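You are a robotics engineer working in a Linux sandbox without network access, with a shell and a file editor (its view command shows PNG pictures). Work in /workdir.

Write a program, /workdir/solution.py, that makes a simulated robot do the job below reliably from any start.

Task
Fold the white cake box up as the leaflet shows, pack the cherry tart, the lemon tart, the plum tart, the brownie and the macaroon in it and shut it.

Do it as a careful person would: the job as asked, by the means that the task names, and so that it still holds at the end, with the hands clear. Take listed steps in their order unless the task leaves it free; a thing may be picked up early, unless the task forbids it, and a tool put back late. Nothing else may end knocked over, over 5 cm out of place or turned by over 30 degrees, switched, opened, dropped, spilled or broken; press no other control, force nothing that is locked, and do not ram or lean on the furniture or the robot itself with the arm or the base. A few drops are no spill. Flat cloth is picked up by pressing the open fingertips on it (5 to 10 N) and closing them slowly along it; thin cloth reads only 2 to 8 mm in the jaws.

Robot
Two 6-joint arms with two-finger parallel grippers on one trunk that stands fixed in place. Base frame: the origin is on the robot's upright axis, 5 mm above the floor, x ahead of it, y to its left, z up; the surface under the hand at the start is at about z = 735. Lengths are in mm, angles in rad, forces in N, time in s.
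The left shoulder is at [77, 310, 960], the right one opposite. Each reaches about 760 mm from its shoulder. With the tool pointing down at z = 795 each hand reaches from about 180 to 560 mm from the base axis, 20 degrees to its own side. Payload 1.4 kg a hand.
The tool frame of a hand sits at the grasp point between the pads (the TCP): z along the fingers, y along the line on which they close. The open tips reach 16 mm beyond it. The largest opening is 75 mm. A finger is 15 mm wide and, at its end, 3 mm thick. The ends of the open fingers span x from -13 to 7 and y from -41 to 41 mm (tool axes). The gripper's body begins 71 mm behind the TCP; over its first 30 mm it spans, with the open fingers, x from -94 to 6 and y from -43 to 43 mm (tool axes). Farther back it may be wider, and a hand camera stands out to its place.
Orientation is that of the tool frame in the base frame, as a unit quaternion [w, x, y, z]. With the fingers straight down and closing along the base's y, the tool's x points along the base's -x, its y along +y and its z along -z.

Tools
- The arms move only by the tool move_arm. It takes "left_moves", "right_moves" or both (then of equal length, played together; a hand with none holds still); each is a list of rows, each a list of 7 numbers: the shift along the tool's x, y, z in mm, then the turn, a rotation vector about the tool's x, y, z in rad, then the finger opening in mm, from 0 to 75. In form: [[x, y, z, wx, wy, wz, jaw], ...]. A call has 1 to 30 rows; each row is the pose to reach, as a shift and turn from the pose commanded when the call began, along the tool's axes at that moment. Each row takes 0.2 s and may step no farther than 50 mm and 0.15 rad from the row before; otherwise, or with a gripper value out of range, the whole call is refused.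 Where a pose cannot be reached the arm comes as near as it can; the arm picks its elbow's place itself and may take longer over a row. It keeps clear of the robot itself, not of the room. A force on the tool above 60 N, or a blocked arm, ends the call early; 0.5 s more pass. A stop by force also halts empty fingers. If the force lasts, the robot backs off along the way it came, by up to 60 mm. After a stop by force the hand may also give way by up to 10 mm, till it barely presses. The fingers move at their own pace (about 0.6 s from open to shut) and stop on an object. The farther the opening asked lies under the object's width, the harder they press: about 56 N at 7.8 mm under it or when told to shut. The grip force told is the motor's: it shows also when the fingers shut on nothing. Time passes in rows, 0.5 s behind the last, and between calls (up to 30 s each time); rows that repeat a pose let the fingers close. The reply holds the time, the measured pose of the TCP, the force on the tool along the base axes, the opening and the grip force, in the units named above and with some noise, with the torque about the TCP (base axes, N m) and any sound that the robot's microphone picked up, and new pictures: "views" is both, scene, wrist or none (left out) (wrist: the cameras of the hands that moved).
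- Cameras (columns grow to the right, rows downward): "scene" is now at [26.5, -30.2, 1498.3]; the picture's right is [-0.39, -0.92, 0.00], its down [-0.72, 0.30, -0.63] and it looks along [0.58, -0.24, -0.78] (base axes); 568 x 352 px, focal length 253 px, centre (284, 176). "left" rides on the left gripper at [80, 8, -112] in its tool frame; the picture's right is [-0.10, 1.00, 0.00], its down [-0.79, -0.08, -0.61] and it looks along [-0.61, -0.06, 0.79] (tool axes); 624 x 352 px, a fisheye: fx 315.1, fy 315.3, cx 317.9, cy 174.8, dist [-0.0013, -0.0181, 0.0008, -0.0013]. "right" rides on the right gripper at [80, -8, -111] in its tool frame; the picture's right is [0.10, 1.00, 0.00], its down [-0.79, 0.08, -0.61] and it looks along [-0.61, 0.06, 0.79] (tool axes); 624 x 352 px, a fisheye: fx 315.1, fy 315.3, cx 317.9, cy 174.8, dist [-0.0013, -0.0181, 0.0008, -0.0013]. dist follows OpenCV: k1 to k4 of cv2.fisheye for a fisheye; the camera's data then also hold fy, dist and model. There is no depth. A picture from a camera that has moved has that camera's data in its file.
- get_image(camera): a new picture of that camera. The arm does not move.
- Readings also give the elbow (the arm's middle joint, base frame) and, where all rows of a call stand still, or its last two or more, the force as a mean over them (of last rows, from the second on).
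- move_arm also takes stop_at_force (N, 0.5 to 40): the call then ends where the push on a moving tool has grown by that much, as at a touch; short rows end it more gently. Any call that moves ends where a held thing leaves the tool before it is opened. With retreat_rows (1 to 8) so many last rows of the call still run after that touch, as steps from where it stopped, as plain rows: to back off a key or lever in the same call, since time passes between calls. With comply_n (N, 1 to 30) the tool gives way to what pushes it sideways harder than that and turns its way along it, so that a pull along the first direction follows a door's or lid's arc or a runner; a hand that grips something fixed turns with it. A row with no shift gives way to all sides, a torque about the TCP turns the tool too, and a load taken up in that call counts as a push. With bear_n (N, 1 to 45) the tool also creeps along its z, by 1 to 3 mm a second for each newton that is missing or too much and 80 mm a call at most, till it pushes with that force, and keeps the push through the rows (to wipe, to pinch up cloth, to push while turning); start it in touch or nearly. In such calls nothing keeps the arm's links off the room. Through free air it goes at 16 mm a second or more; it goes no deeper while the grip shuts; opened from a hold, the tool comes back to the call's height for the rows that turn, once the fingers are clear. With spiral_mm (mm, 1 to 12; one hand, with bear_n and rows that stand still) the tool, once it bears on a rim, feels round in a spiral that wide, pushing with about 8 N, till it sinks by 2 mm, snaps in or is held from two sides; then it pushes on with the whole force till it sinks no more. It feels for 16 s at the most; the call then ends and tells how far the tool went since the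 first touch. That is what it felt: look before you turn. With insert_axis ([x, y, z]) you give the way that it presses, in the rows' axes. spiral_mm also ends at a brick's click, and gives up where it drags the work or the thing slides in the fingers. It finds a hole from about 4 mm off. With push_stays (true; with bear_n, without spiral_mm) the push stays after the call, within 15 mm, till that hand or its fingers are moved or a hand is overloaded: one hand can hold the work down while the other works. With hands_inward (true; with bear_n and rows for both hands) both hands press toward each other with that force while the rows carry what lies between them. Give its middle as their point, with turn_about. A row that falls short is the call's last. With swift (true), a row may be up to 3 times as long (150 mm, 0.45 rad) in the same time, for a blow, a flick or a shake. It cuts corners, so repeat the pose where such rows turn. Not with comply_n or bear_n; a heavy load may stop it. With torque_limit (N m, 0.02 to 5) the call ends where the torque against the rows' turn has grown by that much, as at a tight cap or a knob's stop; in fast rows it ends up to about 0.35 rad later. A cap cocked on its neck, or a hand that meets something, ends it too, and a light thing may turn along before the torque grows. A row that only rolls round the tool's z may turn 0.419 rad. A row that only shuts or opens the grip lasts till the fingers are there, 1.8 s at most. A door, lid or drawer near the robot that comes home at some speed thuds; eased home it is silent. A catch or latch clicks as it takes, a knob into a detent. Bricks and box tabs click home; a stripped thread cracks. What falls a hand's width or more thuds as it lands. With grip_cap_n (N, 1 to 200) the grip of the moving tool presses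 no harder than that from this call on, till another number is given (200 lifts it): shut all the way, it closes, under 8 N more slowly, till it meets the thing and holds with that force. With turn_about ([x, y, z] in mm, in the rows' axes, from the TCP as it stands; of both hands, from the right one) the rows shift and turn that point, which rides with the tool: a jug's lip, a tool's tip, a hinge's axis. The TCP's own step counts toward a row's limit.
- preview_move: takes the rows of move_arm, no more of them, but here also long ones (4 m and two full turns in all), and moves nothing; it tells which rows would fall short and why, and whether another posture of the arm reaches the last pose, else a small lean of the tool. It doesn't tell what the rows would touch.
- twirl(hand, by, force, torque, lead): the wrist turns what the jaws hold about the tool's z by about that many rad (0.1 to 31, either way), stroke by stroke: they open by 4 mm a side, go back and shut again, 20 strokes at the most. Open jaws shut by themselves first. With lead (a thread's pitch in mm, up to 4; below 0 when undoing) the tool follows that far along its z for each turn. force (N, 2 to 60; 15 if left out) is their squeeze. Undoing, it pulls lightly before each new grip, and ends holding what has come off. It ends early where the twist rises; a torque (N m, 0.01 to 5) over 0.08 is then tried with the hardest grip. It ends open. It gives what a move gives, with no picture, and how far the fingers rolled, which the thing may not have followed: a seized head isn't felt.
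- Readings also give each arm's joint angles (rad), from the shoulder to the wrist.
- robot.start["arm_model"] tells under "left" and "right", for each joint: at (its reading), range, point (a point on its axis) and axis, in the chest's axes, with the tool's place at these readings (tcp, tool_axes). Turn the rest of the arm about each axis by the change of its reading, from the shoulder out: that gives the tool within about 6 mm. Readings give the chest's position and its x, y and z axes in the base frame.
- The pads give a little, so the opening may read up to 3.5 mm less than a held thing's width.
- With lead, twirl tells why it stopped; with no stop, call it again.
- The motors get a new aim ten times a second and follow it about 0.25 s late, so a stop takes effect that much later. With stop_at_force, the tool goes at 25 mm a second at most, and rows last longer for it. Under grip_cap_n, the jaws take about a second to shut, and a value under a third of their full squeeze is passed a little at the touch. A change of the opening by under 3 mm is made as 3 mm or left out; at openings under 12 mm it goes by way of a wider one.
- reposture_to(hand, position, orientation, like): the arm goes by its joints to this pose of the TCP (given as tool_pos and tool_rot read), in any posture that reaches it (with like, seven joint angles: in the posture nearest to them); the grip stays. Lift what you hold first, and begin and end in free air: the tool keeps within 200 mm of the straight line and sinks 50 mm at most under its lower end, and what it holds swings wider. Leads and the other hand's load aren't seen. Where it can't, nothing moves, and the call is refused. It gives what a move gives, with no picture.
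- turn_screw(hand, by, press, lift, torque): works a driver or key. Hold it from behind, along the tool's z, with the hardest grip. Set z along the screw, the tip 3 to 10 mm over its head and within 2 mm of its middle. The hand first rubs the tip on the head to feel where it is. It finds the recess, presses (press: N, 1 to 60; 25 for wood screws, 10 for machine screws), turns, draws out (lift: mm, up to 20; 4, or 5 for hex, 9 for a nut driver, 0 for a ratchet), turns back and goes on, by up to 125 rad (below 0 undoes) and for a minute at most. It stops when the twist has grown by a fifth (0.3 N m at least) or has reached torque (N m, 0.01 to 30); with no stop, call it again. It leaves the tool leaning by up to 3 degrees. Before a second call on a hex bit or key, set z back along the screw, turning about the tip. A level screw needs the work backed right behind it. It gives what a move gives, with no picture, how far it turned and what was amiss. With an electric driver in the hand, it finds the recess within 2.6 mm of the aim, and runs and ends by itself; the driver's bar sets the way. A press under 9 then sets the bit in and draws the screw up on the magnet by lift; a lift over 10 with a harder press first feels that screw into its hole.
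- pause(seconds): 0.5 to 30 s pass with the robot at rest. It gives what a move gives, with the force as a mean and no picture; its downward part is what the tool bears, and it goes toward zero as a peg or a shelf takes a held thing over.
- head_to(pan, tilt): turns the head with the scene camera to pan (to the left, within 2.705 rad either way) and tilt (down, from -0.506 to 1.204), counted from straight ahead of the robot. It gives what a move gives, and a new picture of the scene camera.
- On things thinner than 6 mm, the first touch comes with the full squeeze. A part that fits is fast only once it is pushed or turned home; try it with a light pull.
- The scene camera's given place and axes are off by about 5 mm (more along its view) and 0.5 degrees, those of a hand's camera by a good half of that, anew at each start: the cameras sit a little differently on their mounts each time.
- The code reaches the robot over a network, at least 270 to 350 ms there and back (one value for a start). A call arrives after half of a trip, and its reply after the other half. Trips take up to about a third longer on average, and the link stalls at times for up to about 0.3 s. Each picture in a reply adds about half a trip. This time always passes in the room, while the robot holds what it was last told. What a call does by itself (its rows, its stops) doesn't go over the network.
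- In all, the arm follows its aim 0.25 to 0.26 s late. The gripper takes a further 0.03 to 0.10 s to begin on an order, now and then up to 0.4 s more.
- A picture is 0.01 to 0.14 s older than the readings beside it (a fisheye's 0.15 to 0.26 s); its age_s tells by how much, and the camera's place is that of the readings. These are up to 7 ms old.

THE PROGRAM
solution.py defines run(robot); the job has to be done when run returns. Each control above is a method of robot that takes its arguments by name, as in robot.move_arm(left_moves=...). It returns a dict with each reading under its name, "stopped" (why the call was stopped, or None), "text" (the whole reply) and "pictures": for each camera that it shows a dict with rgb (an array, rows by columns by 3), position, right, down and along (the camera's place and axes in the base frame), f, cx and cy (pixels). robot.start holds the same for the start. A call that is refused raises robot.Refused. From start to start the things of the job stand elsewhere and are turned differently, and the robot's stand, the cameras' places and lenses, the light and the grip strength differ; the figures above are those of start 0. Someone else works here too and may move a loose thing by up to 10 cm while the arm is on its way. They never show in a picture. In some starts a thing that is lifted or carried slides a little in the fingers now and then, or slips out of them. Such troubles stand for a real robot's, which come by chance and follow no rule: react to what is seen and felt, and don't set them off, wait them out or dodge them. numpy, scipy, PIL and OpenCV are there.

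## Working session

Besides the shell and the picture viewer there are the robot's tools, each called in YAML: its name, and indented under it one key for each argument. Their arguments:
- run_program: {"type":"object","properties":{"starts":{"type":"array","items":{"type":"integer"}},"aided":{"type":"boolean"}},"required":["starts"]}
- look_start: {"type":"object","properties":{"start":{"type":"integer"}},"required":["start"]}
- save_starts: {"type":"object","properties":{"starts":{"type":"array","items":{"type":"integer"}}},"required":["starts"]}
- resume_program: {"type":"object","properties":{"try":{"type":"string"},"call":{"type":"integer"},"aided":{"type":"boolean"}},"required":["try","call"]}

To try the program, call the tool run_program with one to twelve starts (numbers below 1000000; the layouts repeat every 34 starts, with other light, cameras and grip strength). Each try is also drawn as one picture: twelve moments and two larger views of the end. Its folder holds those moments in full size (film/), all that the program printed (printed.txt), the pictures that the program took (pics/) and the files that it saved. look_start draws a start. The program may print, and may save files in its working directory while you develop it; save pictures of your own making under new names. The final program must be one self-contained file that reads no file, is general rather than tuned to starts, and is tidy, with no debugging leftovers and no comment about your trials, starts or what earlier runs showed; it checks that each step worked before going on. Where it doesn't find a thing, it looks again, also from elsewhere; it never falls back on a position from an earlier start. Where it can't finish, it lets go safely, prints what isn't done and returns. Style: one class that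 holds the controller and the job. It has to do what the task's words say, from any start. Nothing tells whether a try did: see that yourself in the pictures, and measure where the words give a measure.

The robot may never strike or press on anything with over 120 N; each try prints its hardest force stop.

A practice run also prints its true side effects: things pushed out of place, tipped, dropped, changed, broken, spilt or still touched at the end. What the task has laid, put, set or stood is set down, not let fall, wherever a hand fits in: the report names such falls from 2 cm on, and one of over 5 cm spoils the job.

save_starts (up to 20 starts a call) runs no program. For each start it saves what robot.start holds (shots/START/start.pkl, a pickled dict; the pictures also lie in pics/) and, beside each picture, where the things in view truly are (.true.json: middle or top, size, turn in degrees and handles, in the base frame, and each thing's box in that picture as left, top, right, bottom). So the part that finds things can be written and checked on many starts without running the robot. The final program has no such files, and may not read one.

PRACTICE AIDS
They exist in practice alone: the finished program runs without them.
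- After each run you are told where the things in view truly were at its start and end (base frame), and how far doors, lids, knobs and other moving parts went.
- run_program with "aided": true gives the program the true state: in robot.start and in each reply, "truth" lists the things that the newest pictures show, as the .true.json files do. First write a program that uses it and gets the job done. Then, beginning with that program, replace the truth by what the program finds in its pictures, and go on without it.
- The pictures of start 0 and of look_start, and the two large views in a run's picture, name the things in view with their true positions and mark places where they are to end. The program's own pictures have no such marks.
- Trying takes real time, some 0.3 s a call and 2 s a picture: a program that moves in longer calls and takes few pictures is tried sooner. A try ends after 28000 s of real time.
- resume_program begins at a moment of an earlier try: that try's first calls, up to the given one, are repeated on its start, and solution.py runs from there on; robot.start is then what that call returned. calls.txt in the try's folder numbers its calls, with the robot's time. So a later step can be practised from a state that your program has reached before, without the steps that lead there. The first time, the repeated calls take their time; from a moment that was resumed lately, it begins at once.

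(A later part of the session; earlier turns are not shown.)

```bash
cd /workdir && cat dev/p1_arm.py dev/p8_job.py dev/dbg.py
```

```text
class CakeBoxPacker:
    def __init__(self, robot):
        self.robot = robot
        self.reading = dict(robot.start)
        self.chest = np.array([0, 0, robot.start['chest position'][2]])
        self.mount = {hand: np.zeros(3) for hand in HANDS}
        self.x = np.zeros(35 + len(NAMES))
        offsets = [.015, .025, .025, .035, .035, .05]
        self.P = np.diag(np.r_[[300, 300, 12, .001, .001, 2], offsets, SLACK_SD, offsets, SLACK_SD,
                               [5, 5, 7, .009, .009, .009], [.01] * (len(NAMES) - 1)] ** 2)
        self.x[[*PLACE, 2]] = *WORKPLACE, 740.
        self.aim, self.goal = {}, {}
        for hand in HANDS:
            self.aim[hand], self.goal[hand] = self.joints(hand), Way(self.tool(hand), 75.)
        self.rims = self.rim_points()
        self.skin = self.skin_points()
        self.hulls = [ConvexHull(part).equations for part in [FINGER] + BODY]
        self.scenery = {}
        self.table = self.free = np.full(GRID.shape[:2], 100, np.float32)
        self.calibrated, self.adrift = set(), set()
        self.board = np.zeros(GRID.shape[:2], bool)
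        self.white, self.loose, self.packed = {}, {}, {}
        self.clicks = self.failures = 0

    # ------------------------------------------------------------------ kinematics

    def forward(self, hand, q):
        """The tool's pose at these joint angles, the Jacobian, and a point on each joint's axis."""
        R, t = np.eye(3), self.chest
        points, axes = np.empty((6, 3)), np.empty((6, 3))
        for i in range(6):
            points[i], axes[i] = R @ AXIS_POINTS[i] + t, R @ AXES[i]
            R = R @ rotation(AXES[i] * q[i])
            t = points[i] - R @ AXIS_POINTS[i]
        mirror = MIRROR[hand]
        tool = mirror @ pose(R, t) @ TOOL @ mirror
        points, axes = apply(mirror, points), apply(mirror, axes) * mirror[1, 1]
        return tool, np.vstack([np.cross(axes, tool[:3, 3] - points).T, axes.T]), points

    def solve(self, hand, target, leeway=0.):
        """The joint readings that truly put the tool at the target; None if there are none."""
        M = MIRROR[hand] @ nudged(target, -self.x[SLACK[hand]]) @ MIRROR[hand] @ inverse(TOOL)
        wrist = apply(M, AXIS_POINTS[5]) - self.chest - AXIS_POINTS[0]
        swing = np.arctan2(wrist[1], wrist[0])
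        R = rotation(-swing * UP) @ M[:3, :3]
        pitch, bend, roll = np.arctan2(R[0, 1], R[2, 1]), np.arccos(np.clip(R[1, 1], -1, 1)), np.arctan2(R[1, 0], -R[1, 2])
        pitch = (pitch + np.pi / 2) % (2 * np.pi) - np.pi / 2
        out, up = np.hypot(*wrist[:2]) - 20 - 74 * np.sin(pitch), wrist[2] - 74 * np.cos(pitch)
        upper, fore, kink = 264., np.hypot(60, 245), np.arctan2(60, 245)
        cosine = (out ** 2 + up ** 2 - upper ** 2 - fore ** 2) / (2 * upper * fore)
        if abs(cosine) > 1:
            return None
        elbow = np.arccos(cosine)
        shoulder = np.arctan2(out, up) - np.arctan2(fore * np.sin(elbow), upper + fore * cosine)
        q = np.array([swing, shoulder, elbow + kink, pitch - shoulder - elbow - kink, bend, roll]) - self.x[OFFSETS[hand]]
        return q if np.all((q > SPAN[0] - leeway) & (q < SPAN[1] + leeway)) else None

    def joints(self, hand):
        return np.delete(self.reading[hand + '_joint angles'], 2)

    def read_tool(self, hand):
        return pose(self.forward(hand, self.joints(hand))[0][:3, :3], self.reading[hand + '_tool_pos'])

    def tool(self, hand, x=None):
        """Where the tool truly is, as far as the filter knows."""
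        x = self.x if x is None else x
        q = self.joints(hand)
        bent = gap(self.forward(hand, q)[0], self.forward(hand, q + x[OFFSETS[hand]])[0])
        return nudged(nudged(self.read_tool(hand), bent), x[SLACK[hand]])

    # ------------------------------------------------------------------ motion

    def call(self, name, **arguments):
        before = {hand: self.read_tool(hand) for hand in HANDS}
        reply = getattr(self.robot, name)(**arguments)
        self.reading.update(reply)
        self.clicks += sum(line.count('click') for line in reply['text'].splitlines() if line.startswith('heard'))
        for hand in HANDS:
            moved = gap(before[hand], self.read_tool(hand))
            keep = np.exp(-np.linalg.norm(moved[:3]) / 200 - np.linalg.norm(moved[3:]))
            part = SLACK[hand]
            self.x[part] *= keep
            self.P[part] *= keep
            self.P[:, part] *= keep
            self.P[part, part] += np.diag((1 - keep ** 2) * SLACK_SD ** 2)
        return reply

    def rows(self, hand, ways, speed):
        """Waypoints cut into steps of one row each."""
        rows, here = [], self.goal[hand]
        for way in ways:
            way = way._replace(jaw=here.jaw if way.jaw is None else way.jaw)
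            twist, stride = gap(here.pose, way.pose), .2 * (way.speed or speed)
            count = int(np.ceil(max(np.linalg.norm(twist[:3]) / min(stride, 40), np.abs(way.push - here.push)[:3].max() / 8,
                                    np.linalg.norm(twist[3:]) / min(.12, stride / 120), 1)))
            rows += [Way(nudged(here.pose, twist * share), way.jaw, here.push + (way.push - here.push) * share)
                     for share in np.arange(1, count + 1) / count]
            here = way
        return rows

    def give(self, hand, q, push):
        """How far the soft joints give under a push."""
        return push @ self.forward(hand, q)[1] / STIFFNESS if push.any() else np.zeros(6)

    def sprung(self, hand, q, push):
        """The command under which the joints rest at q and exert the push, or as much of it as they may."""
        give = self.give(hand, q, push)
        return q + give * MOST_GIVE / max(MOST_GIVE, *np.abs(give))

    def aims(self, hand, rows):
        """The joint angles to command for the rows, each joint led by its friction."""
        aims, at, lead = [], self.joints(hand), 0.
        for row in rows:
            q = self.solve(hand, row.pose, leeway=.1)
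            if q is None:
                raise Trouble(f'the {hand} arm cannot reach a pose')
            want = np.clip((q - at) / .003, -1, 1)
            lead = np.where(np.abs(want) > .1, want, .6 * lead)
            at = np.clip(at, q + (lead - 1) * JOINT_LAG, q + (lead + 1) * JOINT_LAG)
            aims.append(self.sprung(hand, q, row.push) + lead * JOINT_LAG)
        return np.clip(aims, SPAN[0] + .004, SPAN[1] - .004)

    def move(self, speed=200., hold=0, views=None, grip=None, slips=4, **ways):
        """Takes one or both hands through their waypoints, and holds the last for some rows.

        The robot stops when the card slides out of a grip; the move is then taken up again, so many times at most.
        """
        rows = {hand: self.rows(hand, way, speed) for hand, way in ways.items()}
        count = max(map(len, rows.values())) + hold
        rows = {hand: own + own[-1:] * (count - len(own)) for hand, own in rows.items()}
        aims = {hand: np.vstack([self.aim[hand], self.aims(hand, own)]) for hand, own in rows.items()}
        poses = {hand: [self.forward(hand, q)[0] for q in own] for hand, own in aims.items()}
        places = [0.]
        for k in range(count):
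            size = np.max([np.linalg.norm(gap(own[k], own[k + 1]).reshape(2, 3), axis=1) / [48, .144] for own in poses.values()])
            places += list(np.linspace(k, k + 1, int(size) + 2)[1:])
        for first in range(1, len(places), 30):
            part = places[first:first + 30]
            arguments = {'views': views} if views and part[-1] == count else {}
            if grip:
                arguments['grip_cap_n'] = grip
            sent = {hand: np.transpose([np.interp(part, range(count + 1), own) for own in aims[hand].T]) for hand in rows}
            for hand in rows:
                back = inverse(self.forward(hand, self.aim[hand])[0])
                moves = [back @ self.forward(hand, q)[0] for q in sent[hand]]
                arguments[hand + '_moves'] = [[*map(float, M[:3, 3]), *map(float, rotvec(M[:3, :3])),
                                               float(rows[hand][int(np.ceil(place)) - 1].jaw)] for M, place in zip(moves, part)]
            reply = self.call('move_arm', **arguments)
            for hand in rows:
                self.aim[hand], self.goal[hand] = sent[hand][-1], rows[hand][int(np.ceil(part[-1])) - 1]
            if reply['stopped'] or 'out of reach' in reply['text']:
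                rest = {hand: [way] for hand, way in self.goal.items() if way.push.any()}
                for hand in HANDS if reply['stopped'] else rows:
                    self.aim[hand], self.goal[hand] = self.joints(hand), Way(self.tool(hand), self.goal[hand].jaw)
                    self.adrift.add(hand)
                slip = re.search(r'row (\d+).*left the tool', reply['stopped'] or '')
                if not (slip and slips):
                    raise Trouble(f"a move ended early ({reply['stopped'] or 'out of reach'})")
                done = min(int(part[int(slip[1]) - 1]), count - 1)
                return self.move(speed, 0, views, grip, slips - 1, **rest | {hand: own[done:] for hand, own in rows.items()})
        return reply

    # ------------------------------------------------------------------ keeping clear

    @staticmethod
    def skin_points():
        """Points all over the flat blank, for each panel."""
        skin = {}
        for name, (_, _, _, outline) in PANELS.items():
            low, high = np.min(outline, 0) + .5, np.max(outline, 0) - .5
            grid = np.stack(np.meshgrid(*(np.linspace(a, b, int((b - a) / 11) + 2) for a, b in zip(low, high))), -1)
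            grid = grid.reshape(-1, 2)[inside(outline, grid.reshape(-1, 2))]
            skin[name] = np.c_[grid, np.full(len(grid), CARD / 2)]
        return skin

    def box_points(self, x=None):
        box = self.box(x)
        return np.vstack([apply(box @ M, self.skin[name]) for name, M in self.panel_poses(x).items()])

    def arm_points(self, hand, way=None):
        """Points all over a hand and points along its arm's links: as they are now, or at a waypoint."""
        q = self.joints(hand) if way is None else self.solve(hand, way.pose, leeway=.1)
        tool, _, joints = self.forward(hand, q + self.x[OFFSETS[hand]])
        finger = FILLED[0] + [0, (way or self.goal[hand]).jaw / 2, 0]
        return (apply(tool, np.vstack([finger, finger * [1, -1, 1], *FILLED[1:]])),
                np.linspace(joints[1:4], joints[2:5], 6).reshape(-1, 3))

    def off_trunk(self, hand, way):
        """How far from the trunk the hand is commanded at a waypoint."""
        q = self.solve(hand, way.pose, leeway=.1)
        if q is None:
            return -1000.
        x, y, z = (apply(self.forward(hand, self.sprung(hand, q, way.push))[0], np.vstack(self.hand_parts(way.jaw))) - self.chest).T
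        return np.max([x - 178, np.minimum(z + 50, x - 110), np.abs(y) - 470], 0).min()

    def clearance(self, hand, way, points, other=None):
        """How far a hand and its arm stay from the points, the trunk and the other arm (at a waypoint, if given)."""
        to_trunk = self.off_trunk(hand, way)
        if to_trunk < -100:
            return to_trunk
        other_parts, other_links = self.arm_points(OTHER[hand], other)
        local = apply(inverse(way.pose), np.vstack([points, other_parts]))
        local = local[np.abs(local - [0, 0, -87]).max(1) < 170]
        finger = np.c_[local[:, 0], np.abs(local[:, 1]) - way.jaw / 2, local[:, 2]]
        room = [(own @ hull[:, :3].T + hull[:, 3]).max(1).min(initial=60)
                for own, hull in zip([finger] + [local] * len(BODY), self.hulls)]
        parts, links = self.arm_points(hand, way)
        high = points[points[:, 2] > links[:, 2].min() - 110]
        room += [cdist(links, high).min(initial=110) - 50, cdist(links, other_links).min() - 100,
                 cdist(links, other_parts).min() - 55, cdist(parts, other_links).min() - 55]
        return min(to_trunk, *room)

    def ease(self, hand, way):
        """How far a waypoint lies inside the arm's reach, roughly in mm."""
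        q = self.solve(hand, way.pose)
        if q is None:
            return -1000.
        both = np.array([q, self.sprung(hand, q, way.push)])
        to_stretch = 516 * (1 - np.cos((both[:, 2].min() - .24) / 2))
        to_stops = np.minimum(both - SPAN[0], SPAN[1] - both) - [.03, .03, .03, .03, .08, .03]
        return min(1.5 * (to_stretch - 2), 300 * to_stops.min(), 23 + 130 * (MOST_GIVE - np.abs(self.give(hand, q, way.push)).max()))

    def room(self, hand, ways, points, other=None):
        """The least ease and clearance along waypoints, and table under the fingertips where they press down.

        The other hand is taken to be parked, or at the waypoint given.
        """
        least = 1000.
        for way in ways:
            least = min(least, self.ease(hand, way))
            if way.push[2] < -10:
                tips = apply(way.pose, TIP + np.outer([-.5, .5], [0, way.jaw, 0]))
                least = min(least, sample(self.table, cells(tips)[None]).min())
            if least < 0:
                return least
        for way in ways:
            least = min(least, self.clearance(hand, way, points, other or PARKED[OTHER[hand]]))
            if least < 0:
                break
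        return least

    def roomiest(self, options, room):
        """The first option with ample room (a later one after failures), else the one with the most: its room and itself."""
        best, ample = (-1000., None), 0
        for option in options:
            own = room(option)
            if own > min(best[0], AMPLE):
                best = (own, option)
            ample += own > AMPLE
            if ample > self.failures:
                break
        return best

    def obstacles(self, box=True):
        points = np.vstack([np.zeros((0, 3)), *self.scenery.values(), *([self.box_points(), self.contents()] if box else [])])
        return points[points[:, 2] > self.x[2] + 6]

    def lifted(self, hand, M, height):
        """The pose raised, and drawn in towards the shoulder as far as its reach needs."""
        inward = unit((SHOULDER[hand] - M[:3, 3]) * [1, 1, 0])
        for shift in (0, 1, -1, 2, -2, 3, 4, 6):
            raised = pose(p=height * (UP + shift * inward / 8)) @ M
            if not height or self.ease(hand, Way(raised)) > 0:
                return raised
        return None

    def route(self, hand, target, jaw):
        """Waypoints up, across and down to the target that keep as clear of everything as can be."""
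        here, points, routes = self.goal[hand], self.obstacles(), []
        for level in self.x[2] + np.array([45, 90, 140, 200, 260, 320]):
            ends = [self.lifted(hand, M, max(0., level - M[2, 3])) for M in (here.pose, target)]
            a, b = (None if M is None else self.solve(hand, M, leeway=.1) for M in ends)
            if a is None or b is None:
                continue
            across = [Way(nudged(self.forward(hand, q + self.x[OFFSETS[hand]])[0], self.x[SLACK[hand]]), jaw)
                      for q in np.linspace(a, b, int(np.abs(b - a).max() / .08) + 2)]
            lowest = min(apply(way.pose, np.vstack(self.hand_parts(jaw)))[:, 2].min() for way in across) - self.x[2]
            room = min(lowest, *(self.clearance(hand, way, points) for way in across))
            routes.append((room, [Way(ends[0], here.jaw), *across[1:], Way(target, jaw, speed=120)]))
            if room > 18:
                break
        room, ways = max(routes, key=lambda route: route[0], default=(-1, None))
        if room < 0:
            raise Trouble(f'there is no clear way for the {hand} hand')
        return ways

    def travel(self, hand, target, jaw=None, **options):
        jaw = self.goal[hand].jaw if jaw is None else jaw
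        return self.move(**{hand: self.route(hand, target, jaw)}, **options)

    def park(self, *hands):
        """Takes hands out of the way. After a stop, which shifts an arm's command, that is set anew."""
        for hand in hands:
            if np.abs(gap(self.goal[hand].pose, PARKED[hand].pose)).max() > .01:
                self.travel(hand, PARKED[hand].pose, 75., grip=200)
            if hand in self.adrift:
                tool = self.forward(hand, self.aim[hand])[0]
                self.call('reposture_to', hand=hand, position=tool[:3, 3].tolist(), like=np.insert(self.aim[hand], 2, 0).tolist(),
                          orientation=np.roll(Rotation.from_matrix(tool[:3, :3]).as_quat(), 1).tolist())
                self.adrift.remove(hand)

    @staticmethod
    def downward(hand, point, roll=0., lean=0.):
        """Axes of a hand over a point: its camera turned by roll from the shoulder's side, its fingers leaning away."""
        out = unit((point - SHOULDER[hand]) * [1, 1, 0])
        across = np.cross(UP, out)
        return about(across, -lean) @ about(UP, roll) @ np.array([-out, across, -UP]).T

    def vantage(self, hand, point, distance, rolls=(0, 40, -40, 80, -80)):
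        """A clear pose from which the hand's camera sees the point, just above the fingertips."""
        points = self.obstacles()
        for lean in (0, 15, -15, 30, 45, 58):
            for roll in rolls:
                R = self.downward(hand, point, roll, lean)
                M = pose(R, point - R @ ([80, 0, -112] + distance * unit([-.52, 0, 1])))
                if self.room(hand, [Way(M, 75.)], points) > 12:
                    return M
        raise Trouble(f'the {hand} camera cannot be brought to look at a place')

    # ------------------------------------------------------------------ the job

    def steps(self):
        def flap(what, name):
            return Step(what, [name], partial(self.flap_stance, name), partial(self.fold_flap, name))

        def ear(what, name):
            return Step(f'fold the {what} ear in', [PANELS[name][0], name], partial(self.ear_stances, name), partial(self.fold_ear, name))

        def side(what, pick):
            return Step(what, ['sideR', 'sideL'], partial(self.side_stance, pick), lambda choice: self.fold_flap(*choice))

        return [side('fold one side up', max), side('fold the other side up', min),
                ear('right back', 'bearR'), ear('left back', 'bearL'), ear('right front', 'fearR'), ear('left front', 'fearL'),
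                flap('crease the top of the front wall', 'top'), flap('fold the front wall up', 'front'),
                Step('roll the inner wall over and lock its tabs', ['front', 'inner'], self.roll_stances, self.double_wall),
                flap('fold the right wing in', 'wingR'), flap('fold the left wing in', 'wingL'), flap('fold the flap in', 'flap'),
                Step('fold the back wall up', ['back'], self.raise_stances, self.raise_back),
                Step('bring the box to where it can be shut', [], self.shut_stances, lambda _: None),
                *(Step(f'pack the {kind}', [], partial(self.pack_stances, kind), partial(self.pack, kind)) for kind in PASTRIES),
                Step('shut the lid', ['back', 'lid', 'flap'], self.shut_stances, self.shut)]

    def let_go(self):
        """Takes both hands off the work and parks them."""
        for hand in sorted(HANDS, key=lambda each: np.linalg.norm(self.goal[each].push[:3])):
            try:
                self.lift_off(hand)
            except (Trouble, self.robot.Refused) as trouble:
                print(f'The {hand} hand could not be parked: {trouble}.')

    def look_again(self, creases):
        """Finds how the box is after a failure, from one hand after the other."""
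        for hand in sorted(self.calibrated or ['right'], reverse=self.failures % 2):
            with suppress(Trouble):
                return self.see(self.travel(hand, self.vantage(hand, self.x[:3], 290), 75., hold=2, views='both'), *creases)
            self.park(hand)
        raise Trouble('the box is not seen as it should be')

    def attempt(self, steps):
        """Does the first of the steps, with further tries if it fails. Tells whether it is done."""
        for self.failures in range(4):
            try:
                if self.failures:
                    self.look_again(steps[0].creases)
                steps[0].do(self.make_room(steps))
                return True
            except (Trouble, self.robot.Refused) as trouble:
                self.failed(steps[0], trouble)
        return False

    def failed(self, step, trouble):
        print(f'A try to {step.what} failed: {trouble}.')
        self.let_go()

    def work(self):
        try:
            self.survey()
        except (Trouble, self.robot.Refused) as trouble:
            print(f'Nothing is done: {trouble}.')
        else:
            steps = self.steps()
            while steps and self.attempt(steps):
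                steps.pop(0)
            print(f'Not done: {", ".join(step.what for step in steps)}.' if steps else 'The box is folded, packed and shut.')
        self.let_go()
import pickle, time, sys, copy, traceback
np.set_printoptions(precision=1,suppress=True,linewidth=220)
TN={'right front ear':'fearR','left front ear':'fearL','right back ear':'bearR','left back ear':'bearL','right side':'sideR','left side':'sideL','front wall':'front','wall top':'top','inner wall':'inner','back wall':'back','lid':'lid','lid flap':'flap','right lid wing':'wingR','left lid wing':'wingL'}
def FAKE(s): return type(s.robot).__name__=='Fake'
def short(c):
    if isinstance(c,Stance): return f'{c.hand[0]}{c.flip:+d}/{c.along:.0f}/{c.pitch}'
    if callable(c): return c.__name__[:5]
    if isinstance(c,(tuple,list)): return '('+' '.join(map(short,c))+')'
    return f'{c:.0f}' if isinstance(c,float) else str(c)
class Dev(CakeBoxPacker):
    def __init__(s,robot):
        s.log=[]; s.truth={}; s.tt={}; s.ncall=0; s.lines=[]; s.left=None
        super().__init__(robot)
        if 'STATE' in globals():
            import base64,zlib; st=pickle.loads(zlib.decompress(base64.b64decode(STATE))); s.__dict__.update(st); s.goal={h:Way(*g) for h,g in s.goal.items()}; s.reading.update(robot.start if not FAKE(s) else {})
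        s.rims=s.rim_points(s.clicks>1); s.note(robot.start); s.log.append(('start',robot.start,None))
    def say(s,*a):
        s.lines.append(f'{s.ncall:3d} '+' '.join(map(str,a)))
    def state(s):
        d={k:copy.deepcopy(v) if k not in('table','free','scenery','board') else v for k,v in s.__dict__.items() if k not in('robot','log','rims','skin','hulls','goal','reading','lines')}
        d['goal']={h:tuple(g) for h,g in s.goal.items()}; d['reading']={k:v for k,v in s.reading.items() if k not in('pictures','truth','text')}; return d
    def note(s,r):
        for t in r.get('truth',[]):
            n=t['name'].replace('white cake box ',''); n=TN.get(n,n); s.truth[n]=t; s.tt[n]=s.ncall
    def call(s,name,**a):
        pre=s.state(); r=super().call(name,**a); s.ncall+=1; s.note(r)
        stack=[f.name for f in traceback.extract_stack()[:-1] if f.name not in('move','call','travel','<lambda>')]
        s.log.append((name,r,dict(pre=pre,n=s.ncall,args=a,tag='/'.join(stack[-3:]))))
        for l in r['text'].split('\n'):
            if ('reach' in l or 'heard' in l) and not r['stopped']: s.say('!!',l[:150],stack[-1])
        if r['stopped']: s.say('!!',r['stopped'][:75],stack[-1])
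        return r
    def errors(s):
        b=s.truth.get('white cake box'); out=''
        if s.tt.get('white cake box')==s.ncall:
            e=s.x[:3]+[0,0,1.5]-b['centre']; y=np.degrees(wrapped(s.x[5]-np.radians(b['yaw'])))
            if abs(e).max()>4.5 or abs(y)>1.5 or b['tilt']: out+=f" ERR box{e} {y:.1f} t{b['tilt']}"
        for n in NAMES[1:]:
            if s.tt.get(n)==s.ncall and abs(s.truth[n]['now']-s.angle(n))>(5 if n not in('top','inner') else 8): out+=f" ERR {n} {s.angle(n):.0f}/{s.truth[n]['now']:.0f}"
        return out
    def see(s,reply,*changed):
        if FAKE(s):
            if s.angle('inner')>70: s.clicks=2
            if changed==('back','lid'): s.loosen(back=(88,1),lid=(93,1))
            if changed==('lid','flap') and s.angle('lid')>70: s.loosen(flap=(90,1))
            return np.ones((2,len(NAMES)))*30
        s.log[-1][2]['see']=(s.x.copy(),s.P.copy(),changed,dict(s.mount)); was=s.x[PLACE]
        t=super().see(reply,*changed); d=s.x[PLACE]-was; d[2]=np.degrees(d[2]); e=s.errors(); q=t[0].sum()/t[1].sum()
        if changed or e or q<.72 or abs(d).max()>5: s.say('  see',f'{q:.2f}',*(f'{n}={s.angle(n):.0f}' for n in changed),f'moved {d}' if abs(d).max()>3 else '',e)
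        return t
    def bend(s,name,st,*a):
        r=super().bend(name,st,*a); s.say(f"  bend {name} plan {r[0]:.0f} jaw {s.goal[st.hand].jaw:.0f} w {s.reading[st.hand+'_gripper_width']:.0f} g {s.reading[st.hand+'_grasp_force']}"); return r
    def find_fingertips(s,h,p):
        ok=super().find_fingertips(h,p); s.say('  tips',h,ok,s.mount[h]); return ok
    def make_room(s,steps):
        s.left=len(steps); t=time.process_time(); c=super().make_room(steps); s.say(steps[0].what.upper(),short(c),f'room {steps[0].plan()[0]:.0f} cpu {time.process_time()-t:.0f}'); return c
    def slide(s,target):
        s.say('SLIDE',s.x[PLACE]*[1,1,57.3],'->',target*[1,1,57.3]); super().slide(target)
    def drag(s,step):
        a=s.x[PLACE]; super().drag(step); s.say('DRAG',a*[1,1,57.3],'->',s.x[PLACE]*[1,1,57.3])
    def slide_grip(s,path):
        g,p=super().slide_grip(path); len(path)>2 and s.say('  grip',short(g),len(p),'of',len(path)); return g,p
    def failed(s,step,t):
        s.say('FAIL',str(t)[:110],[f'{f.name}:{f.lineno}' for f in traceback.extract_tb(t.__traceback__)][1:]); s.let_go()
    def note_pastry(s,kind,place):
        super().note_pastry(kind,place); t=s.truth.get(kind)
        if t and s.tt[kind]==s.ncall and not FAKE(s) and s.ncall>8:
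            e=place-[*t['centre'][:2],t['foot_top_z'][0],t['yaw']]; e[3]=(e[3]+45)%90-45 if kind=='brownie' else 0
            if abs(e[:3]).max()>18 or traceback.extract_stack()[-2].name=='find_near': s.say('  ',kind,'in' if kind in s.packed else 'at',place[:2].round(),'err',e.round(),'tilt',t['tilt'])
    def find_near(s,hand,reply,kind,place):
        if FAKE(s): return s.note_pastry(kind,place)
        super().find_near(hand,reply,kind,place)
    def find_pastries(s,view):
        if not(FAKE(s) and s.ncall>4): super().find_pastries(view)
    def survey(s):
        if 'STATE' not in globals(): super().survey()
    def steps(s): return super().steps()[-(s.left or 99):]
    def overlay(s,name,pic,x=None,k=2):
        x=s.x if x is None else x; mask=s.hidden(name,pic)
        im=cv2.resize(pic['rgb'],None,fx=k,fy=k,interpolation=cv2.INTER_CUBIC)
        cs,_=cv2.findContours(cv2.resize(mask.astype(np.uint8),None,fx=k,fy=k),cv2.RETR_LIST,cv2.CHAIN_APPROX_NONE); cv2.drawContours(im,cs,-1,(0,0,255),1)
        idx,P,uv,n,w=s.view_of_rims(name,pic,mask,x)
        if len(idx):
            way,st=s.edges_near(s.whiteness(pic),mask,uv,n,3)
            for p,g in zip(uv,(st>.2)&(abs(way)<1.5)): cv2.circle(im,tuple(int(v) for v in (p+.5)*k),1,(0,255,0) if g else (255,0,0),-1)
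        return im
    def save(s):
        open('notes.txt','w').write('\n'.join(s.lines)+'\n')
        if not FAKE(s): s.log.append(('end',{},dict(pre=s.state(),n=s.ncall+1))); pickle.dump(s.log,open('log.pkl','wb'))
def run(robot):
    s=getattr(robot,'Dev',Dev)(robot) if type(robot).__name__=='Fake' else Dev(robot)
    try: exp(s)
    except Exception as e: s.say('EXC',repr(e),[f'{f.name}:{f.lineno}' for f in traceback.extract_tb(e.__traceback__)][2:])
    s.say('END t',round(s.reading['t']),'cpu',round(time.process_time())); s.save(); return s
WATCH=('front','top','inner','fearR','fearL','sideR','sideL')
def rep(s,h,cr,*names):
    if FAKE(s) or not s.truth: return
    F=inverse(s.crease(cr)); T=F@s.tool(h); r=s.reading; w=r[h+'_gripper_width']; j=w/2+1.2
    s.say(sorted(apply(T,TIP+[[0,j,0],[0,-j,0]])[:,1:].round().astype(int).tolist()),round(np.degrees(np.arctan2(T[1,2],-T[2,2]))),'F',(F[:3,:3]@r[h+'_ft_force']).round(),'w',w,'g',r[h+'_grasp_force'],[round(s.truth[k]['now']) if s.tt.get(k)==s.ncall else '-' for k in names],s.truth['white cake box']['centre'],s.truth['white cake box']['tilt'],tab(s) if 'inner' in names else '')
def tab(s):
    a=np.radians(np.cumsum([s.truth[k]['now'] for k in WATCH[:3]])); L=np.array([41.2,6.8,41.7]); return f'tab {-86.5-L@np.cos(a):.1f}/{1.5+L@np.sin(a):.1f}'
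```

```bash
cd /workdir && cat dev/p2_see.py dev/p3_survey.py
```

```text
    # ------------------------------------------------------------------ the box's model

    def box(self, x=None):
        return nudged(np.eye(4), np.r_[(self.x if x is None else x)[:5], 0]) @ pose(
            rotation(UP * (self.x if x is None else x)[5]))

    def angle(self, name):
        return self.x[CREASE[name]]

    def panel_poses(self, x=None):
        """Each panel's pose in the box frame."""
        x = self.x if x is None else x
        poses = {'floor': np.eye(4)}
        for name in NAMES[1:]:
            parent, point, away, _ = PANELS[name]
            point = np.array([*point, CARD / 2])
            R = rotation(np.array([away[1], -away[0], 0]) * np.radians(x[CREASE[name]]))
            poses[name] = poses[parent] @ pose(R, point - R @ point)
        return poses

    @staticmethod
    def carried(name):
        """Indices of a panel and of all that hang on it."""
        return [NAMES.index(name)] + [i for other in NAMES if PANELS[other][0] == name
                                      for i in CakeBoxPacker.carried(other)]

    @staticmethod
    def rim_points(locked=False):
        """Points round each panel: its index, u, v, the outward normal and the panel beyond (-1 at a cut edge).

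        Once the front wall is locked, its inner wall and the slots no longer stand out.
        """
        rows = []
        for index, name in enumerate(NAMES):
            for outline in [PANELS[name][3]] * (name != 'inner' or not locked) + SLOTS * (name == 'floor' and not locked):
                outline = np.array(outline, float)
                for a, b in zip(outline, np.roll(outline, -1, 0)):
                    count = int(np.linalg.norm(b - a) / 4 + .1)
                    normal = unit([b[1] - a[1], a[0] - b[0]])
                    points = a + np.outer((np.arange(count) + .5) / max(count, 1), b - a)
                    beyond = np.full(count, -1)
                    for i, other in enumerate(NAMES):
                        beyond[inside(PANELS[other][3], points + .5 * normal) & (i != index)] = i
                    rows += [(index, *point, *normal, i) for point, i in zip(points, beyond)]
        return np.array(rows)

    def visible_rims(self, eye, x):
        """The cut edges and outlining creases that an eye sees, in the box frame: panel index, point, normal, tangent."""
        poses = np.array(list(self.panel_poses(x).values()))
        eyes = np.array([apply(inverse(M), eye) for M in poses])
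        over = eyes[:, 2] > CARD / 2
        index, beyond = self.rims[:, [0, 5]].astype(int).T
        rims = self.rims[(beyond < 0) | (eyes[index, 2] < -5) & over[beyond]]
        index = rims[:, 0].astype(int)
        flat = np.c_[rims[:, 1:3], CARD * over[index]]
        sight = unit(eyes[index] - flat)
        facing = (sight[:, :2] * rims[:, 3:5]).sum(1) > 0
        points = np.einsum('nij,nj->ni', poses[index, :3, :3], flat) + poses[index, :3, 3]
        normals = np.einsum('nij,nj->ni', poses[index, :3, :3], np.c_[rims[:, 3:5], facing * (.5 - over[index]) * 2])
        seen = facing | (np.abs(sight[:, 2]) > .08)
        for i, name in enumerate(NAMES):
            local = apply(inverse(poses[i]), points)
            t = (eyes[i, 2] - CARD / 2) / (eyes[i, 2] - local[:, 2] + 1e-9)
            behind = np.flatnonzero((t > 0) & (t < .997) & (index != i) & seen)
            hits = eyes[i] + t[behind, None] * (local[behind] - eyes[i])
            seen[behind[inside(PANELS[name][3], hits)]] = False
        return index[seen], points[seen], normals[seen], np.cross(poses[index, :3, 2], normals)[seen]

    # ------------------------------------------------------------------ seeing

    def camera(self, name, picture, x=None):
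        """A camera's true pose."""
        x = self.x if x is None else x
        axes = np.transpose([picture['right'], picture['down'], picture['along']])
        told = pose(Rotation.from_matrix(axes).as_matrix(), picture['position'])
        if name == 'scene':
            return nudged(told, x[SLACK[name]])
        return self.tool(name, x) @ pose(p=self.mount[name]) @ inverse(self.read_tool(name)) @ told

    @staticmethod
    def hand_parts(jaw):
        """Convex parts of a hand, in its tool frame."""
        return [(FINGER + [0, jaw / 2, 0]) * [1, s, 1] for s in (1, -1)] + BODY

    def hidden(self, name, picture):
        """The pixels that the robot itself covers."""
        mask = np.zeros(picture['rgb'].shape[:2], np.uint8)
        to_camera = inverse(self.camera(name, picture))
        for hand in HANDS:
            parts = self.hand_parts(self.reading[hand + '_gripper_width'])
            parts = [apply(self.tool(hand), part) for part in (parts[:3] if hand == name else parts)]
            if hand != name:
                points = self.forward(hand, self.joints(hand))[2]
                ball = corners((-36, -36, -36), (36, 36, 36))
                parts += [np.vstack([a + ball, b + ball]) for a, b in zip(points[:-1], points[1:])]
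            for part in parts:
                part = apply(to_camera, part)
                share = np.linspace(0, 1, 4)[:, None, None, None]
                part = (part[:, None] * share + part[None] * (1 - share)).reshape(-1, 3)
                part = part[part[:, 2] > 20]
                if len(part) > 2:
                    pixels = np.clip(project(picture, part), -3000, 3000).astype(np.int32)
                    cv2.fillConvexPoly(mask, cv2.convexHull(pixels), 1)
        grow = 5 if name == 'scene' else 11
        return cv2.dilate(mask, np.ones((grow, grow), np.uint8)).astype(np.float32)

    @staticmethod
    def whiteness(picture):
        rgb = picture['rgb'].astype(np.float32)
        return np.log(cv2.GaussianBlur((rgb.min(2) + rgb.mean(2)) / 2, (0, 0), .7) + 60)

    def view_of_rims(self, name, picture, mask, x):
        """The rim points in a picture: panel index, base-frame point, pixel, outward pixel normal, weight."""
        camera, box = self.camera(name, picture, x), self.box(x)
        index, points, normals, tangents = self.visible_rims(apply(inverse(box), camera[:3, 3]), x)
        to_camera = inverse(camera) @ box
        local = apply(to_camera, points)
        pixels = project(picture, local)
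        along = project(picture, apply(to_camera, points + tangents)) - pixels
        across = unit(np.c_[along[:, 1], -along[:, 0]])
        across *= np.sign(((project(picture, apply(to_camera, points + normals)) - pixels) * across).sum(1))[:, None]
        keep = np.all((pixels > 3) & (pixels < np.array(mask.shape[::-1]) - 4), 1) & (unit(local)[:, 2] > .5)
        keep[keep] = mask[pixels[keep, 1].astype(int), pixels[keep, 0].astype(int)] == 0
        weight = np.minimum(1, np.linalg.norm(along, axis=1) * 4 / 3)
        return index[keep], apply(box, points[keep]), pixels[keep], across[keep], weight[keep]

    @staticmethod
    def edges_near(white, mask, pixels, across, reach):
        """For each pixel the way to the nearest good drop from card to background, and its strength."""
        steps = np.arange(-reach - 2, reach + 3.)
        line = pixels[:, None] + steps[None, :, None] * across[:, None]
        aside = 1.5 * np.c_[-across[:, 1], across[:, 0]][:, None]
        profile = (sample(white, line) + sample(white, line + aside) + sample(white, line - aside)) / 3
        drop = (profile[:, :-2] - profile[:, 2:]) * (sample(mask, line)[:, 1:-1] == 0)
        peak = (drop[:, 1:-1] >= drop[:, :-2]) & (drop[:, 1:-1] > drop[:, 2:])
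        merit = peak * np.minimum(drop[:, 1:-1], .2) * (1 - .5 * (steps[2:-2] / reach) ** 2)
        best, row = merit.argmax(1), np.arange(len(pixels))
        a, b, c = drop[row, best], drop[row, best + 1], drop[row, best + 2]
        way = steps[2:-2][best] + np.clip(.5 * (a - c) / (a - 2 * b + c - 1e-9), -.5, .5)
        return way, np.clip((b - .04) / .08, 0, 1) * (merit.max(1) > 0)

    def edge_jacobian(self, name, picture, x, index, points, pixels, across):
        """How far each rim pixel moves along its normal for each part of the state."""
        camera, box = self.camera(name, picture, x), self.box(x)
        to_camera = inverse(camera)
        slope = np.stack([((project(picture, apply(to_camera, points + .1 * e)) - pixels) * across).sum(1) * 10
                          for e in np.eye(3)], 1)
        J = np.zeros((len(points), len(x)))
        J[:, BOX] = np.c_[slope, np.cross(points - box[:3, 3], slope)]
        centre = camera[:3, 3] if name == 'scene' else self.tool(name, x)[:3, 3]
        J[:, SLACK[name]] = -np.c_[slope, np.cross(points - centre, slope)]
        if name != 'scene':
            J[:, OFFSETS[name]] = J[:, SLACK[name]] @ self.forward(name, self.joints(name))[1]
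        for crease, M in list(self.panel_poses(x).items())[1:]:
            _, point, away, _ = PANELS[crease]
            axis, point = (box @ M)[:3, :3] @ [away[1], -away[0], 0], apply(box @ M, [*point, CARD / 2])
            swing = (np.cross(axis, points - point) * slope).sum(1) * np.pi / 180
            J[:, CREASE[crease]] = swing * np.isin(index, self.carried(crease))
        return J

    def fit(self, views, x, reaches, skip=()):
        """Fits the state to the card's edges in the views, starting from x and leaving out the panels to skip.

        Returns the state, its covariance, and for each panel the weight of its rim that was found and in view.
        """
        prior = np.linalg.inv(self.P)
        tally = np.zeros((2, len(NAMES)))
        for reach in reaches:
            parts = []
            for name, picture, white, mask in views:
                index, points, pixels, across, weight = self.view_of_rims(name, picture, mask, x)
                if len(index):
                    near = max(2, reach // 3) if name == 'scene' else reach
                    way, strength = self.edges_near(white, mask, pixels, across, near)
                    J = self.edge_jacobian(name, picture, x, index, points, pixels, across)
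                    parts.append((J, way, strength, weight * ~np.isin(index, skip), index, np.full(len(way), near)))
            if not parts:
                return self.x, self.P, tally
            J, way, strength, weight, index, near = (np.concatenate(part) for part in zip(*parts))
            step = np.zeros(len(x))
            for share in (1, 1 / 2, 1 / 3, 1 / 4, 1 / 4):
                w = strength * weight / (1 + ((way - J @ step) / (share * near + .3)) ** 2) ** 2 / np.maximum(2, near / 2) ** 2
                information = J.T @ (J * w[:, None]) + prior
                step = np.linalg.solve(information, J.T @ (w * way) - prior @ (x - self.x))
            x = x + step
        found = (strength > .2) & (np.abs(way - J @ step) < 1.5)
        tally = np.array([np.bincount(index, weight * found, len(NAMES)), np.bincount(index, weight, len(NAMES))])
        return x, np.linalg.inv(information), tally

    def views(self, pictures):
        return [(name, picture, self.whiteness(picture), self.hidden(name, picture))
                for name, picture in pictures.items()]

    def loosen(self, shift=0., turn=0., **creases):
        """Tells the filter that the box may have slid, or that creases are near new angles: name=(angle, spread)."""
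        self.P[PLACE, PLACE] += np.array([shift, shift, np.radians(turn)]) ** 2
        for name, (angle, spread) in creases.items():
            i = CREASE[name]
            self.P[i] = self.P[:, i] = 0
            self.x[i], self.P[i, i] = angle, spread ** 2

    def scan(self, views, x, name):
        """The angle of a crease at which the edges of what it carries show best."""
        def merit(angle):
            trial, total = x.copy(), -((angle - x[CREASE[name]]) / 40) ** 2
            trial[CREASE[name]] = angle
            for camera, picture, white, mask in views:
                index, _, pixels, across, weight = self.view_of_rims(camera, picture, mask, trial)
                own = np.isin(index, self.carried(name))
                if own.any():
                    way, strength = self.edges_near(white, mask, pixels[own], across[own], 4)
                    total += weight[own] @ (strength * np.exp(-way ** 2 / (1.5 if camera == 'scene' else 6)) - .3)
            return total

        return max(np.arange(0., 111, 2), key=merit)

    def settle(self, views, x, changed, **guess):
        """The fit after a scan of the changed creases, which starts from guessed angles for some of them."""
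        x = x.copy()
        x[[CREASE[name] for name in guess]] = list(guess.values())
        for name in changed:
            x[CREASE[name]] = self.scan(views, x, name)
            self.loosen(**{name: (x[CREASE[name]], 8 if guess else 4)})
        return self.fit(views, x, (10, 8, 6, 4, 3) if guess else (6, 4, 3))

    @staticmethod
    def sound(tally):
        """Whether enough of the edges that should show were found."""
        return tally[0].sum() > max(25, .45 * tally[1].sum())

    def see(self, reply, *changed):
        """Updates the filter from a reply's pictures, after the named creases have changed."""
        views = self.views(reply['pictures'])
        skip = [index for name in changed for index in self.carried(name)]
        self.loosen(4, 2)
        for name in NAMES[1:]:
            self.P[CREASE[name], CREASE[name]] += 2. * (self.angle(name) > FLAT)
        x, _, tally = self.fit(views, self.x, (24, 16, 10, 6, 4), skip)
        scene = [view for view in views if view[0] == 'scene']
        if scene and tally[0].sum() < .75 * tally[1].sum():
            self.loosen(50, 20)
            for start in self.likely_states(scene[0], self.x[5] + np.radians(np.arange(-45, 46, 3)))[:2]:
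                start = self.fit(scene, start, (12, 6), skip)[0]
                other, _, count = self.fit(views, start, (12, 8, 6, 4), skip)
                if count.sum(1) @ [1, -.5] > tally.sum(1) @ [1, -.5]:
                    x, tally = other, count
        guesses = [{}] + [{name: angle} for name in changed[1:] for angle in GUESSES.get(name, ())]
        x, P, tally = max((self.settle(views, x, changed, **guess) for guess in guesses), key=lambda fit: fit[2].sum(1) @ [1, -.4])
        if not self.sound(tally):
            raise Trouble('the box does not look as it should')
        self.x, self.P = x, P
        return tally

    @staticmethod
    def apex_near(picture, pixel, reach):
        """The end of the dark finger that points up towards this pixel, and its contrast."""
        left, top = np.round(pixel).astype(int) - reach
        grey = cv2.resize(picture['rgb'][top:top + 2 * reach + 8, left:left + 2 * reach + 1].astype(np.float32).mean(2), None,
                          fx=4, fy=4, interpolation=cv2.INTER_CUBIC)
        dark, light = np.percentile(grey[-12:], 8), np.percentile(grey[:4 * reach], 25)
        count, labels = cv2.connectedComponents((grey < (dark + light) / 2).astype(np.uint8))
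        rows, columns = np.nonzero(labels == np.bincount(labels[-1], labels[-1] > 0, count).argmax())
        end = [columns[rows <= rows.min() + 8].mean() + .5, rows.min()]
        return np.array([left, top]) + np.array(end) / 4 - .5, (light - dark) * (rows.min() > 0)

    def find_fingertips(self, hand, picture):
        """Learns where the camera sits against the fingertips, from a picture of them over the white card."""
        self.mount[hand] = np.zeros(3)
        to_camera = inverse(self.camera(hand, picture)) @ self.tool(hand)
        tips = np.array([[6.5, s * (self.reading[hand + '_gripper_width'] / 2 + 1.9), 16] for s in (1, -1)])
        pixels = project(picture, apply(to_camera, tips))
        seen, contrast = zip(*(self.apex_near(picture, self.apex_near(picture, pixel, 28)[0], 12) for pixel in pixels))
        J = np.stack([(project(picture, apply(to_camera, tips - e)) - pixels).ravel() for e in np.eye(3)], 1)
        off = (seen - pixels).ravel()
        mount = np.linalg.solve(J.T @ J + .04 * np.eye(3), J.T @ off)
        good = min(contrast) > 40 and np.abs(J @ mount - off).max() < 1.8 and np.abs(mount).max() < 15
        self.mount[hand] = mount * good
        return good

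    def calibrate(self, hand):
        """Learns a hand's true pose from two looks at the box, before that hand first works."""
        if hand in self.calibrated:
            return
        found, brightest = False, self.robot.start['pictures'][hand]['rgb']
        spot = min(apply(self.box(), [[0, -110, 0], [0, 0, 0]]), key=lambda point: np.linalg.norm(point - PARKED[hand].pose[:3, 3]))
        looks = [(205, (0, 40, -40, 80, -80)), (260, (70, -70, 40, -40, 0)), (190, (-30, 30, 0)), (200, (30, 60, -60, 0))]
        for count, (distance, rolls) in enumerate(looks):
            if found and count > 1:
                break
            vantage = self.vantage(hand, spot, distance, rolls)
            self.park(OTHER[hand])
            reply = self.travel(hand, vantage, 75., hold=2, views='both')
            brightest = np.maximum(brightest, reply['pictures'][hand]['rgb'])
            found = found or self.find_fingertips(hand, {**reply['pictures'][hand], 'rgb': brightest})
            self.see(reply)
            self.learn_white(self.views({hand: reply['pictures'][hand]})[0])
        self.calibrated.add(hand)

    # ------------------------------------------------------------------ the table and what is on it

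    def from_above(self, view, places, height):
        """A picture's colours at places on a level plane, and which of the places it shows."""
        name, picture, _, mask = view
        local = apply(inverse(self.camera(name, picture)), np.dstack([places, np.full(places.shape[:2], height)]))
        pixels = project(picture, local)
        shown = np.all((pixels > 1) & (pixels < np.array(mask.shape[::-1]) - 2), -1) & (unit(local)[..., 2] > .5)
        return sample(picture['rgb'].astype(np.float32), pixels), shown & (sample(mask, pixels) == 0)

    def likely_states(self, view, yaws):
        """For each yaw the state in which the box's outline best matches the scene's edges, the best first."""
        rgb, shown = self.from_above(view, GRID, self.x[2] + CARD)
        slope = -np.dstack(np.gradient(self.whiteness({'rgb': rgb}))) * shown[..., None]
        slope = cv2.GaussianBlur(slope / np.maximum(np.linalg.norm(slope, axis=2, keepdims=True), .05), (0, 0), 1.)
        found = []
        for yaw in yaws:
            x = self.x.copy()
            x[5] = yaw
            eye, level = apply(inverse(self.box(x)), view[1]['position']), self.box(x)[:2, :3].T
            _, points, normals, _ = self.visible_rims(eye, x)
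            points = eye + (points - eye) * (eye[2] - CARD) / (eye[2] - points[:, 2:])
            kernel = np.zeros((201, 201, 2), np.float32)
            np.add.at(kernel, tuple(np.clip(np.round(points @ level / CELL + 100), 0, 200).astype(int).T), normals @ level)
            match = sum(cv2.filter2D(slope[..., i], -1, kernel[..., i], borderType=cv2.BORDER_CONSTANT) for i in (0, 1))
            x[:2] = GRID.reshape(-1, 2)[match.argmax()]
            found.append((match.max() / len(points), x))
        return [x for _, x in sorted(found, key=lambda item: -item[0])]

    def map_table(self, view):
        """Finds the table's top, the pastry board and whatever else stands on the table."""
        rgb, shown = self.from_above(view, GRID, self.x[2])
        blank = np.zeros(shown.shape, bool)
        blank[tuple(np.clip(cells(self.box_points())[:, ::-1].round(), 0, np.array(blank.shape) - 1).astype(int).T)] = True
        blank = grown(blank, 3)
        tint = np.log(cv2.GaussianBlur(rgb, (0, 0), .8) + 6)
        red, green, blue = np.moveaxis(tint - np.median(tint[blank & shown], 0), 2, 0)
        greenness = green - .7 * red - .3 * blue
        greenness /= np.percentile(greenness[grown(blank, 8) & ~blank & shown], 65)
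        bare = opened((greenness > .5) & shown, 2)
        bare &= largest_patch(grown(bare, 2) | blank)
        top = convex(bare)
        board = convex(largest_patch(opened((red - green > .15) & top, 2)))
        if not board.any():
            raise Trouble('the pastry board is not to be seen')
        doubtful = shown & ~blank & ~grown(board, 3) & (GRID[..., 0] < self.x[0])
        top &= beyond_edge(top * np.where(doubtful, np.clip(greenness - .65, -.25, .25), .05))
        standing = opened(top & shown & ~bare & ~blank & ~grown(board, 3), 6)
        self.board, self.table, self.free = board, depth(top), depth(~board & ~standing & (GRID[..., 0] > 130))
        foot = GRID[standing & grown(~standing, 1) & (GRID[..., 0] < 850)][::4]
        leaning_back = [[*place + .35 * z * unit(place), self.x[2] + z] for place in foot for z in range(10, 280, 30)]
        self.scenery = {'standing': np.reshape(leaning_back, (-1, 3)),
                        'board': np.insert(GRID[::3, ::3][board[::3, ::3]], 2, self.x[2] + 36, 1)}

    def survey(self):
        """Parks the arms, finds the flat blank and maps the table, turning the head if need be."""
        self.move(speed=250, **{hand: [Way(self.forward(hand, q)[0], 75.) for q in np.linspace(
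            self.joints(hand), self.solve(hand, PARKED[hand].pose), 12)] for hand in HANDS})
        for pan in (-.15, -.5, .25):
            views = self.views(self.call('head_to', pan=pan, tilt=1.)['pictures'])
            x, P, tally = self.fit(views, self.likely_states(views[0], np.radians(np.arange(0, 360, 3)))[0], (12, 9, 6, 6))
            if self.sound(tally):
                self.x, self.P = x, P
                self.map_table(views[0])
                self.calibrate('right')
                self.map_table(views[0])
                self.learn_white(views[0])
                self.find_pastries(views[0])
                with suppress(Trouble):
                    self.calibrate('left')
                return
        raise Trouble('the flat box is not to be seen')
```

```bash
cd /workdir && cat dev/ov.py dev/mk.sh dev/part.sh dev/nt.sh dev/sm.sh; dev/nt.sh 086_31; rm -f /tmp/*.png; python3 dev/ov.py 2 1 086_31:s:2 086_31:rs:4
```

```text
"""ov.py cols scale run:cam:call ... : pictures with the filter's overlay (state after the call's look); cam in capitals: no overlay"""
import sys; sys.path.insert(0,'/workdir/dev')
from logs import *
import solution as S
class R: pass
def at(L,n,after=True):
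    rb=R(); rb.start=L[0][1]; st=S.__dict__.pop('STATE',None); s=S.Dev(rb); by={e['n']:(r,e) for _,r,e in L if e}
    s.__dict__.update(copy.deepcopy(by[n+1][1]['pre'])); s.goal={h:S.Way(*g) for h,g in s.goal.items()}; r,e=by[n]
    if not after: s.x,s.P,_,s.mount=copy.deepcopy(e['see'])
    s.log=[('',r,{})]
    return s,r,e
if __name__=='__main__':
    ims=[];lab=[];C={}; k=float(sys.argv[2])
    for a in sys.argv[3:]:
        run,c,ns=a.split(':'); run=runs(run.replace('_','_start'))[0]; L=C.setdefault(run,None) or load(run); C[run]=L
        for n in map(int,ns.split(',')):
            s,r,e=at(L,n)
            for cc,p in r['pictures'].items():
                if cc[0] in c.lower():
                    im=s.overlay(cc,p) if cc[0] in c else cv2.resize(p['rgb'],None,fx=2,fy=2,interpolation=cv2.INTER_CUBIC)
                    if cc=='scene':
                        u,v=(2*S.project(p,S.apply(S.inverse(s.camera(cc,p)),S.apply(s.box(),[0,30,0])))).astype(int); u=np.clip(u,240,896); v=np.clip(v,135,569); im=im[v-135:v+135,u-240:u+240]
                    ims.append(cv2.resize(im,(int(624*k),int(352*k)),interpolation=cv2.INTER_AREA)); lab.append(f'{run[9:]} {cc[0]}{n}')
    sheet(ims,int(sys.argv[1]),'/tmp/a.png',1,lab)
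#!/bin/bash
# mk.sh [expfile] [run folder, call number to resume after]
cd /workdir; cat dev/p[0-9]*_*.py dev/dbg.py > dev/lib.py; cat dev/lib.py ${1:-dev/exp.py} > solution.py
if [ -n "$2" ]; then python3 - "$2" "$3" >> solution.py <<'P'
import sys,pickle,base64,zlib
L=pickle.load(open(sys.argv[1]+'/log.pkl','rb')); e=[e for _,_,e in L if e and e['n']==int(sys.argv[2])+1][0]
print('STATE=%r'%base64.b64encode(zlib.compress(pickle.dumps(e['pre']))))
P
fi
python3 -c "import solution"
#!/bin/bash
# part.sh RUN_START CALL 'from step' 'to step'
cd /workdir; (cat dev/e_part.py; echo "FROM,TO='$3','$4'") > /tmp/e_part.py; dev/mk.sh /tmp/e_part.py runs/${1%_*}_start${1#*_} $2
#!/bin/bash
# compact notes: nt.sh RUN_START [from] [to]
r=${1%_*}; n=${1#*_}
sed -E 's/ ?ERR top [0-9\/]+ ERR inner [0-9\/]+//; s/ ?ERR box\[[^]]*\] -?[0-9.]+ t0//; s/  +/ /g; s/\[ /[/g' /workdir/runs/${r}_start$n/notes.txt | grep -vE '^ ?[0-9]+ see 0\.(7[2-9]|[89][0-9]) *$' | awk -v a=${2:-0} -v b=${3:-9999} '$1>=a && $1<=b' | cut -c1-${W:-170}
#!/bin/bash
# sm.sh RUN : failures and stops of each start
for d in /workdir/runs/$1_start*; do echo "== ${d##*/}: slides $(grep -c 'SLIDE\|DRAG' $d/notes.txt)"; grep -E 'FAIL|EXC|END|!!' $d/notes.txt | grep -v 'held thing left' | sed 's/  */ /g' | cut -c1-${W:-170} | head -${N:-12}; cat $d/printed.txt | tail -1 | cut -c1-100; done
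 3 tips right True [-0.2 0.1 -1.8]
 4 END t 21 cpu 3
```

View /tmp/a.png

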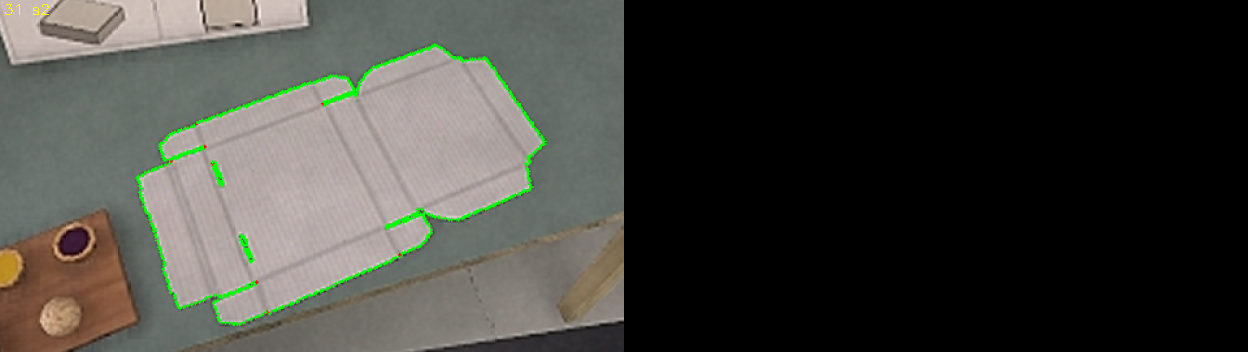

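```bash
cd /workdir && cat runs/086_start31/calls.txt | cut -c1-150; rm -f /tmp/*.png; python3 dev/ov.py 2 1 086_31:rs:3
```

```text
1 5.5 s move_arm
2 7.3 s head_to
3 15.1 s move_arm
4 21.3 s move_arm
```

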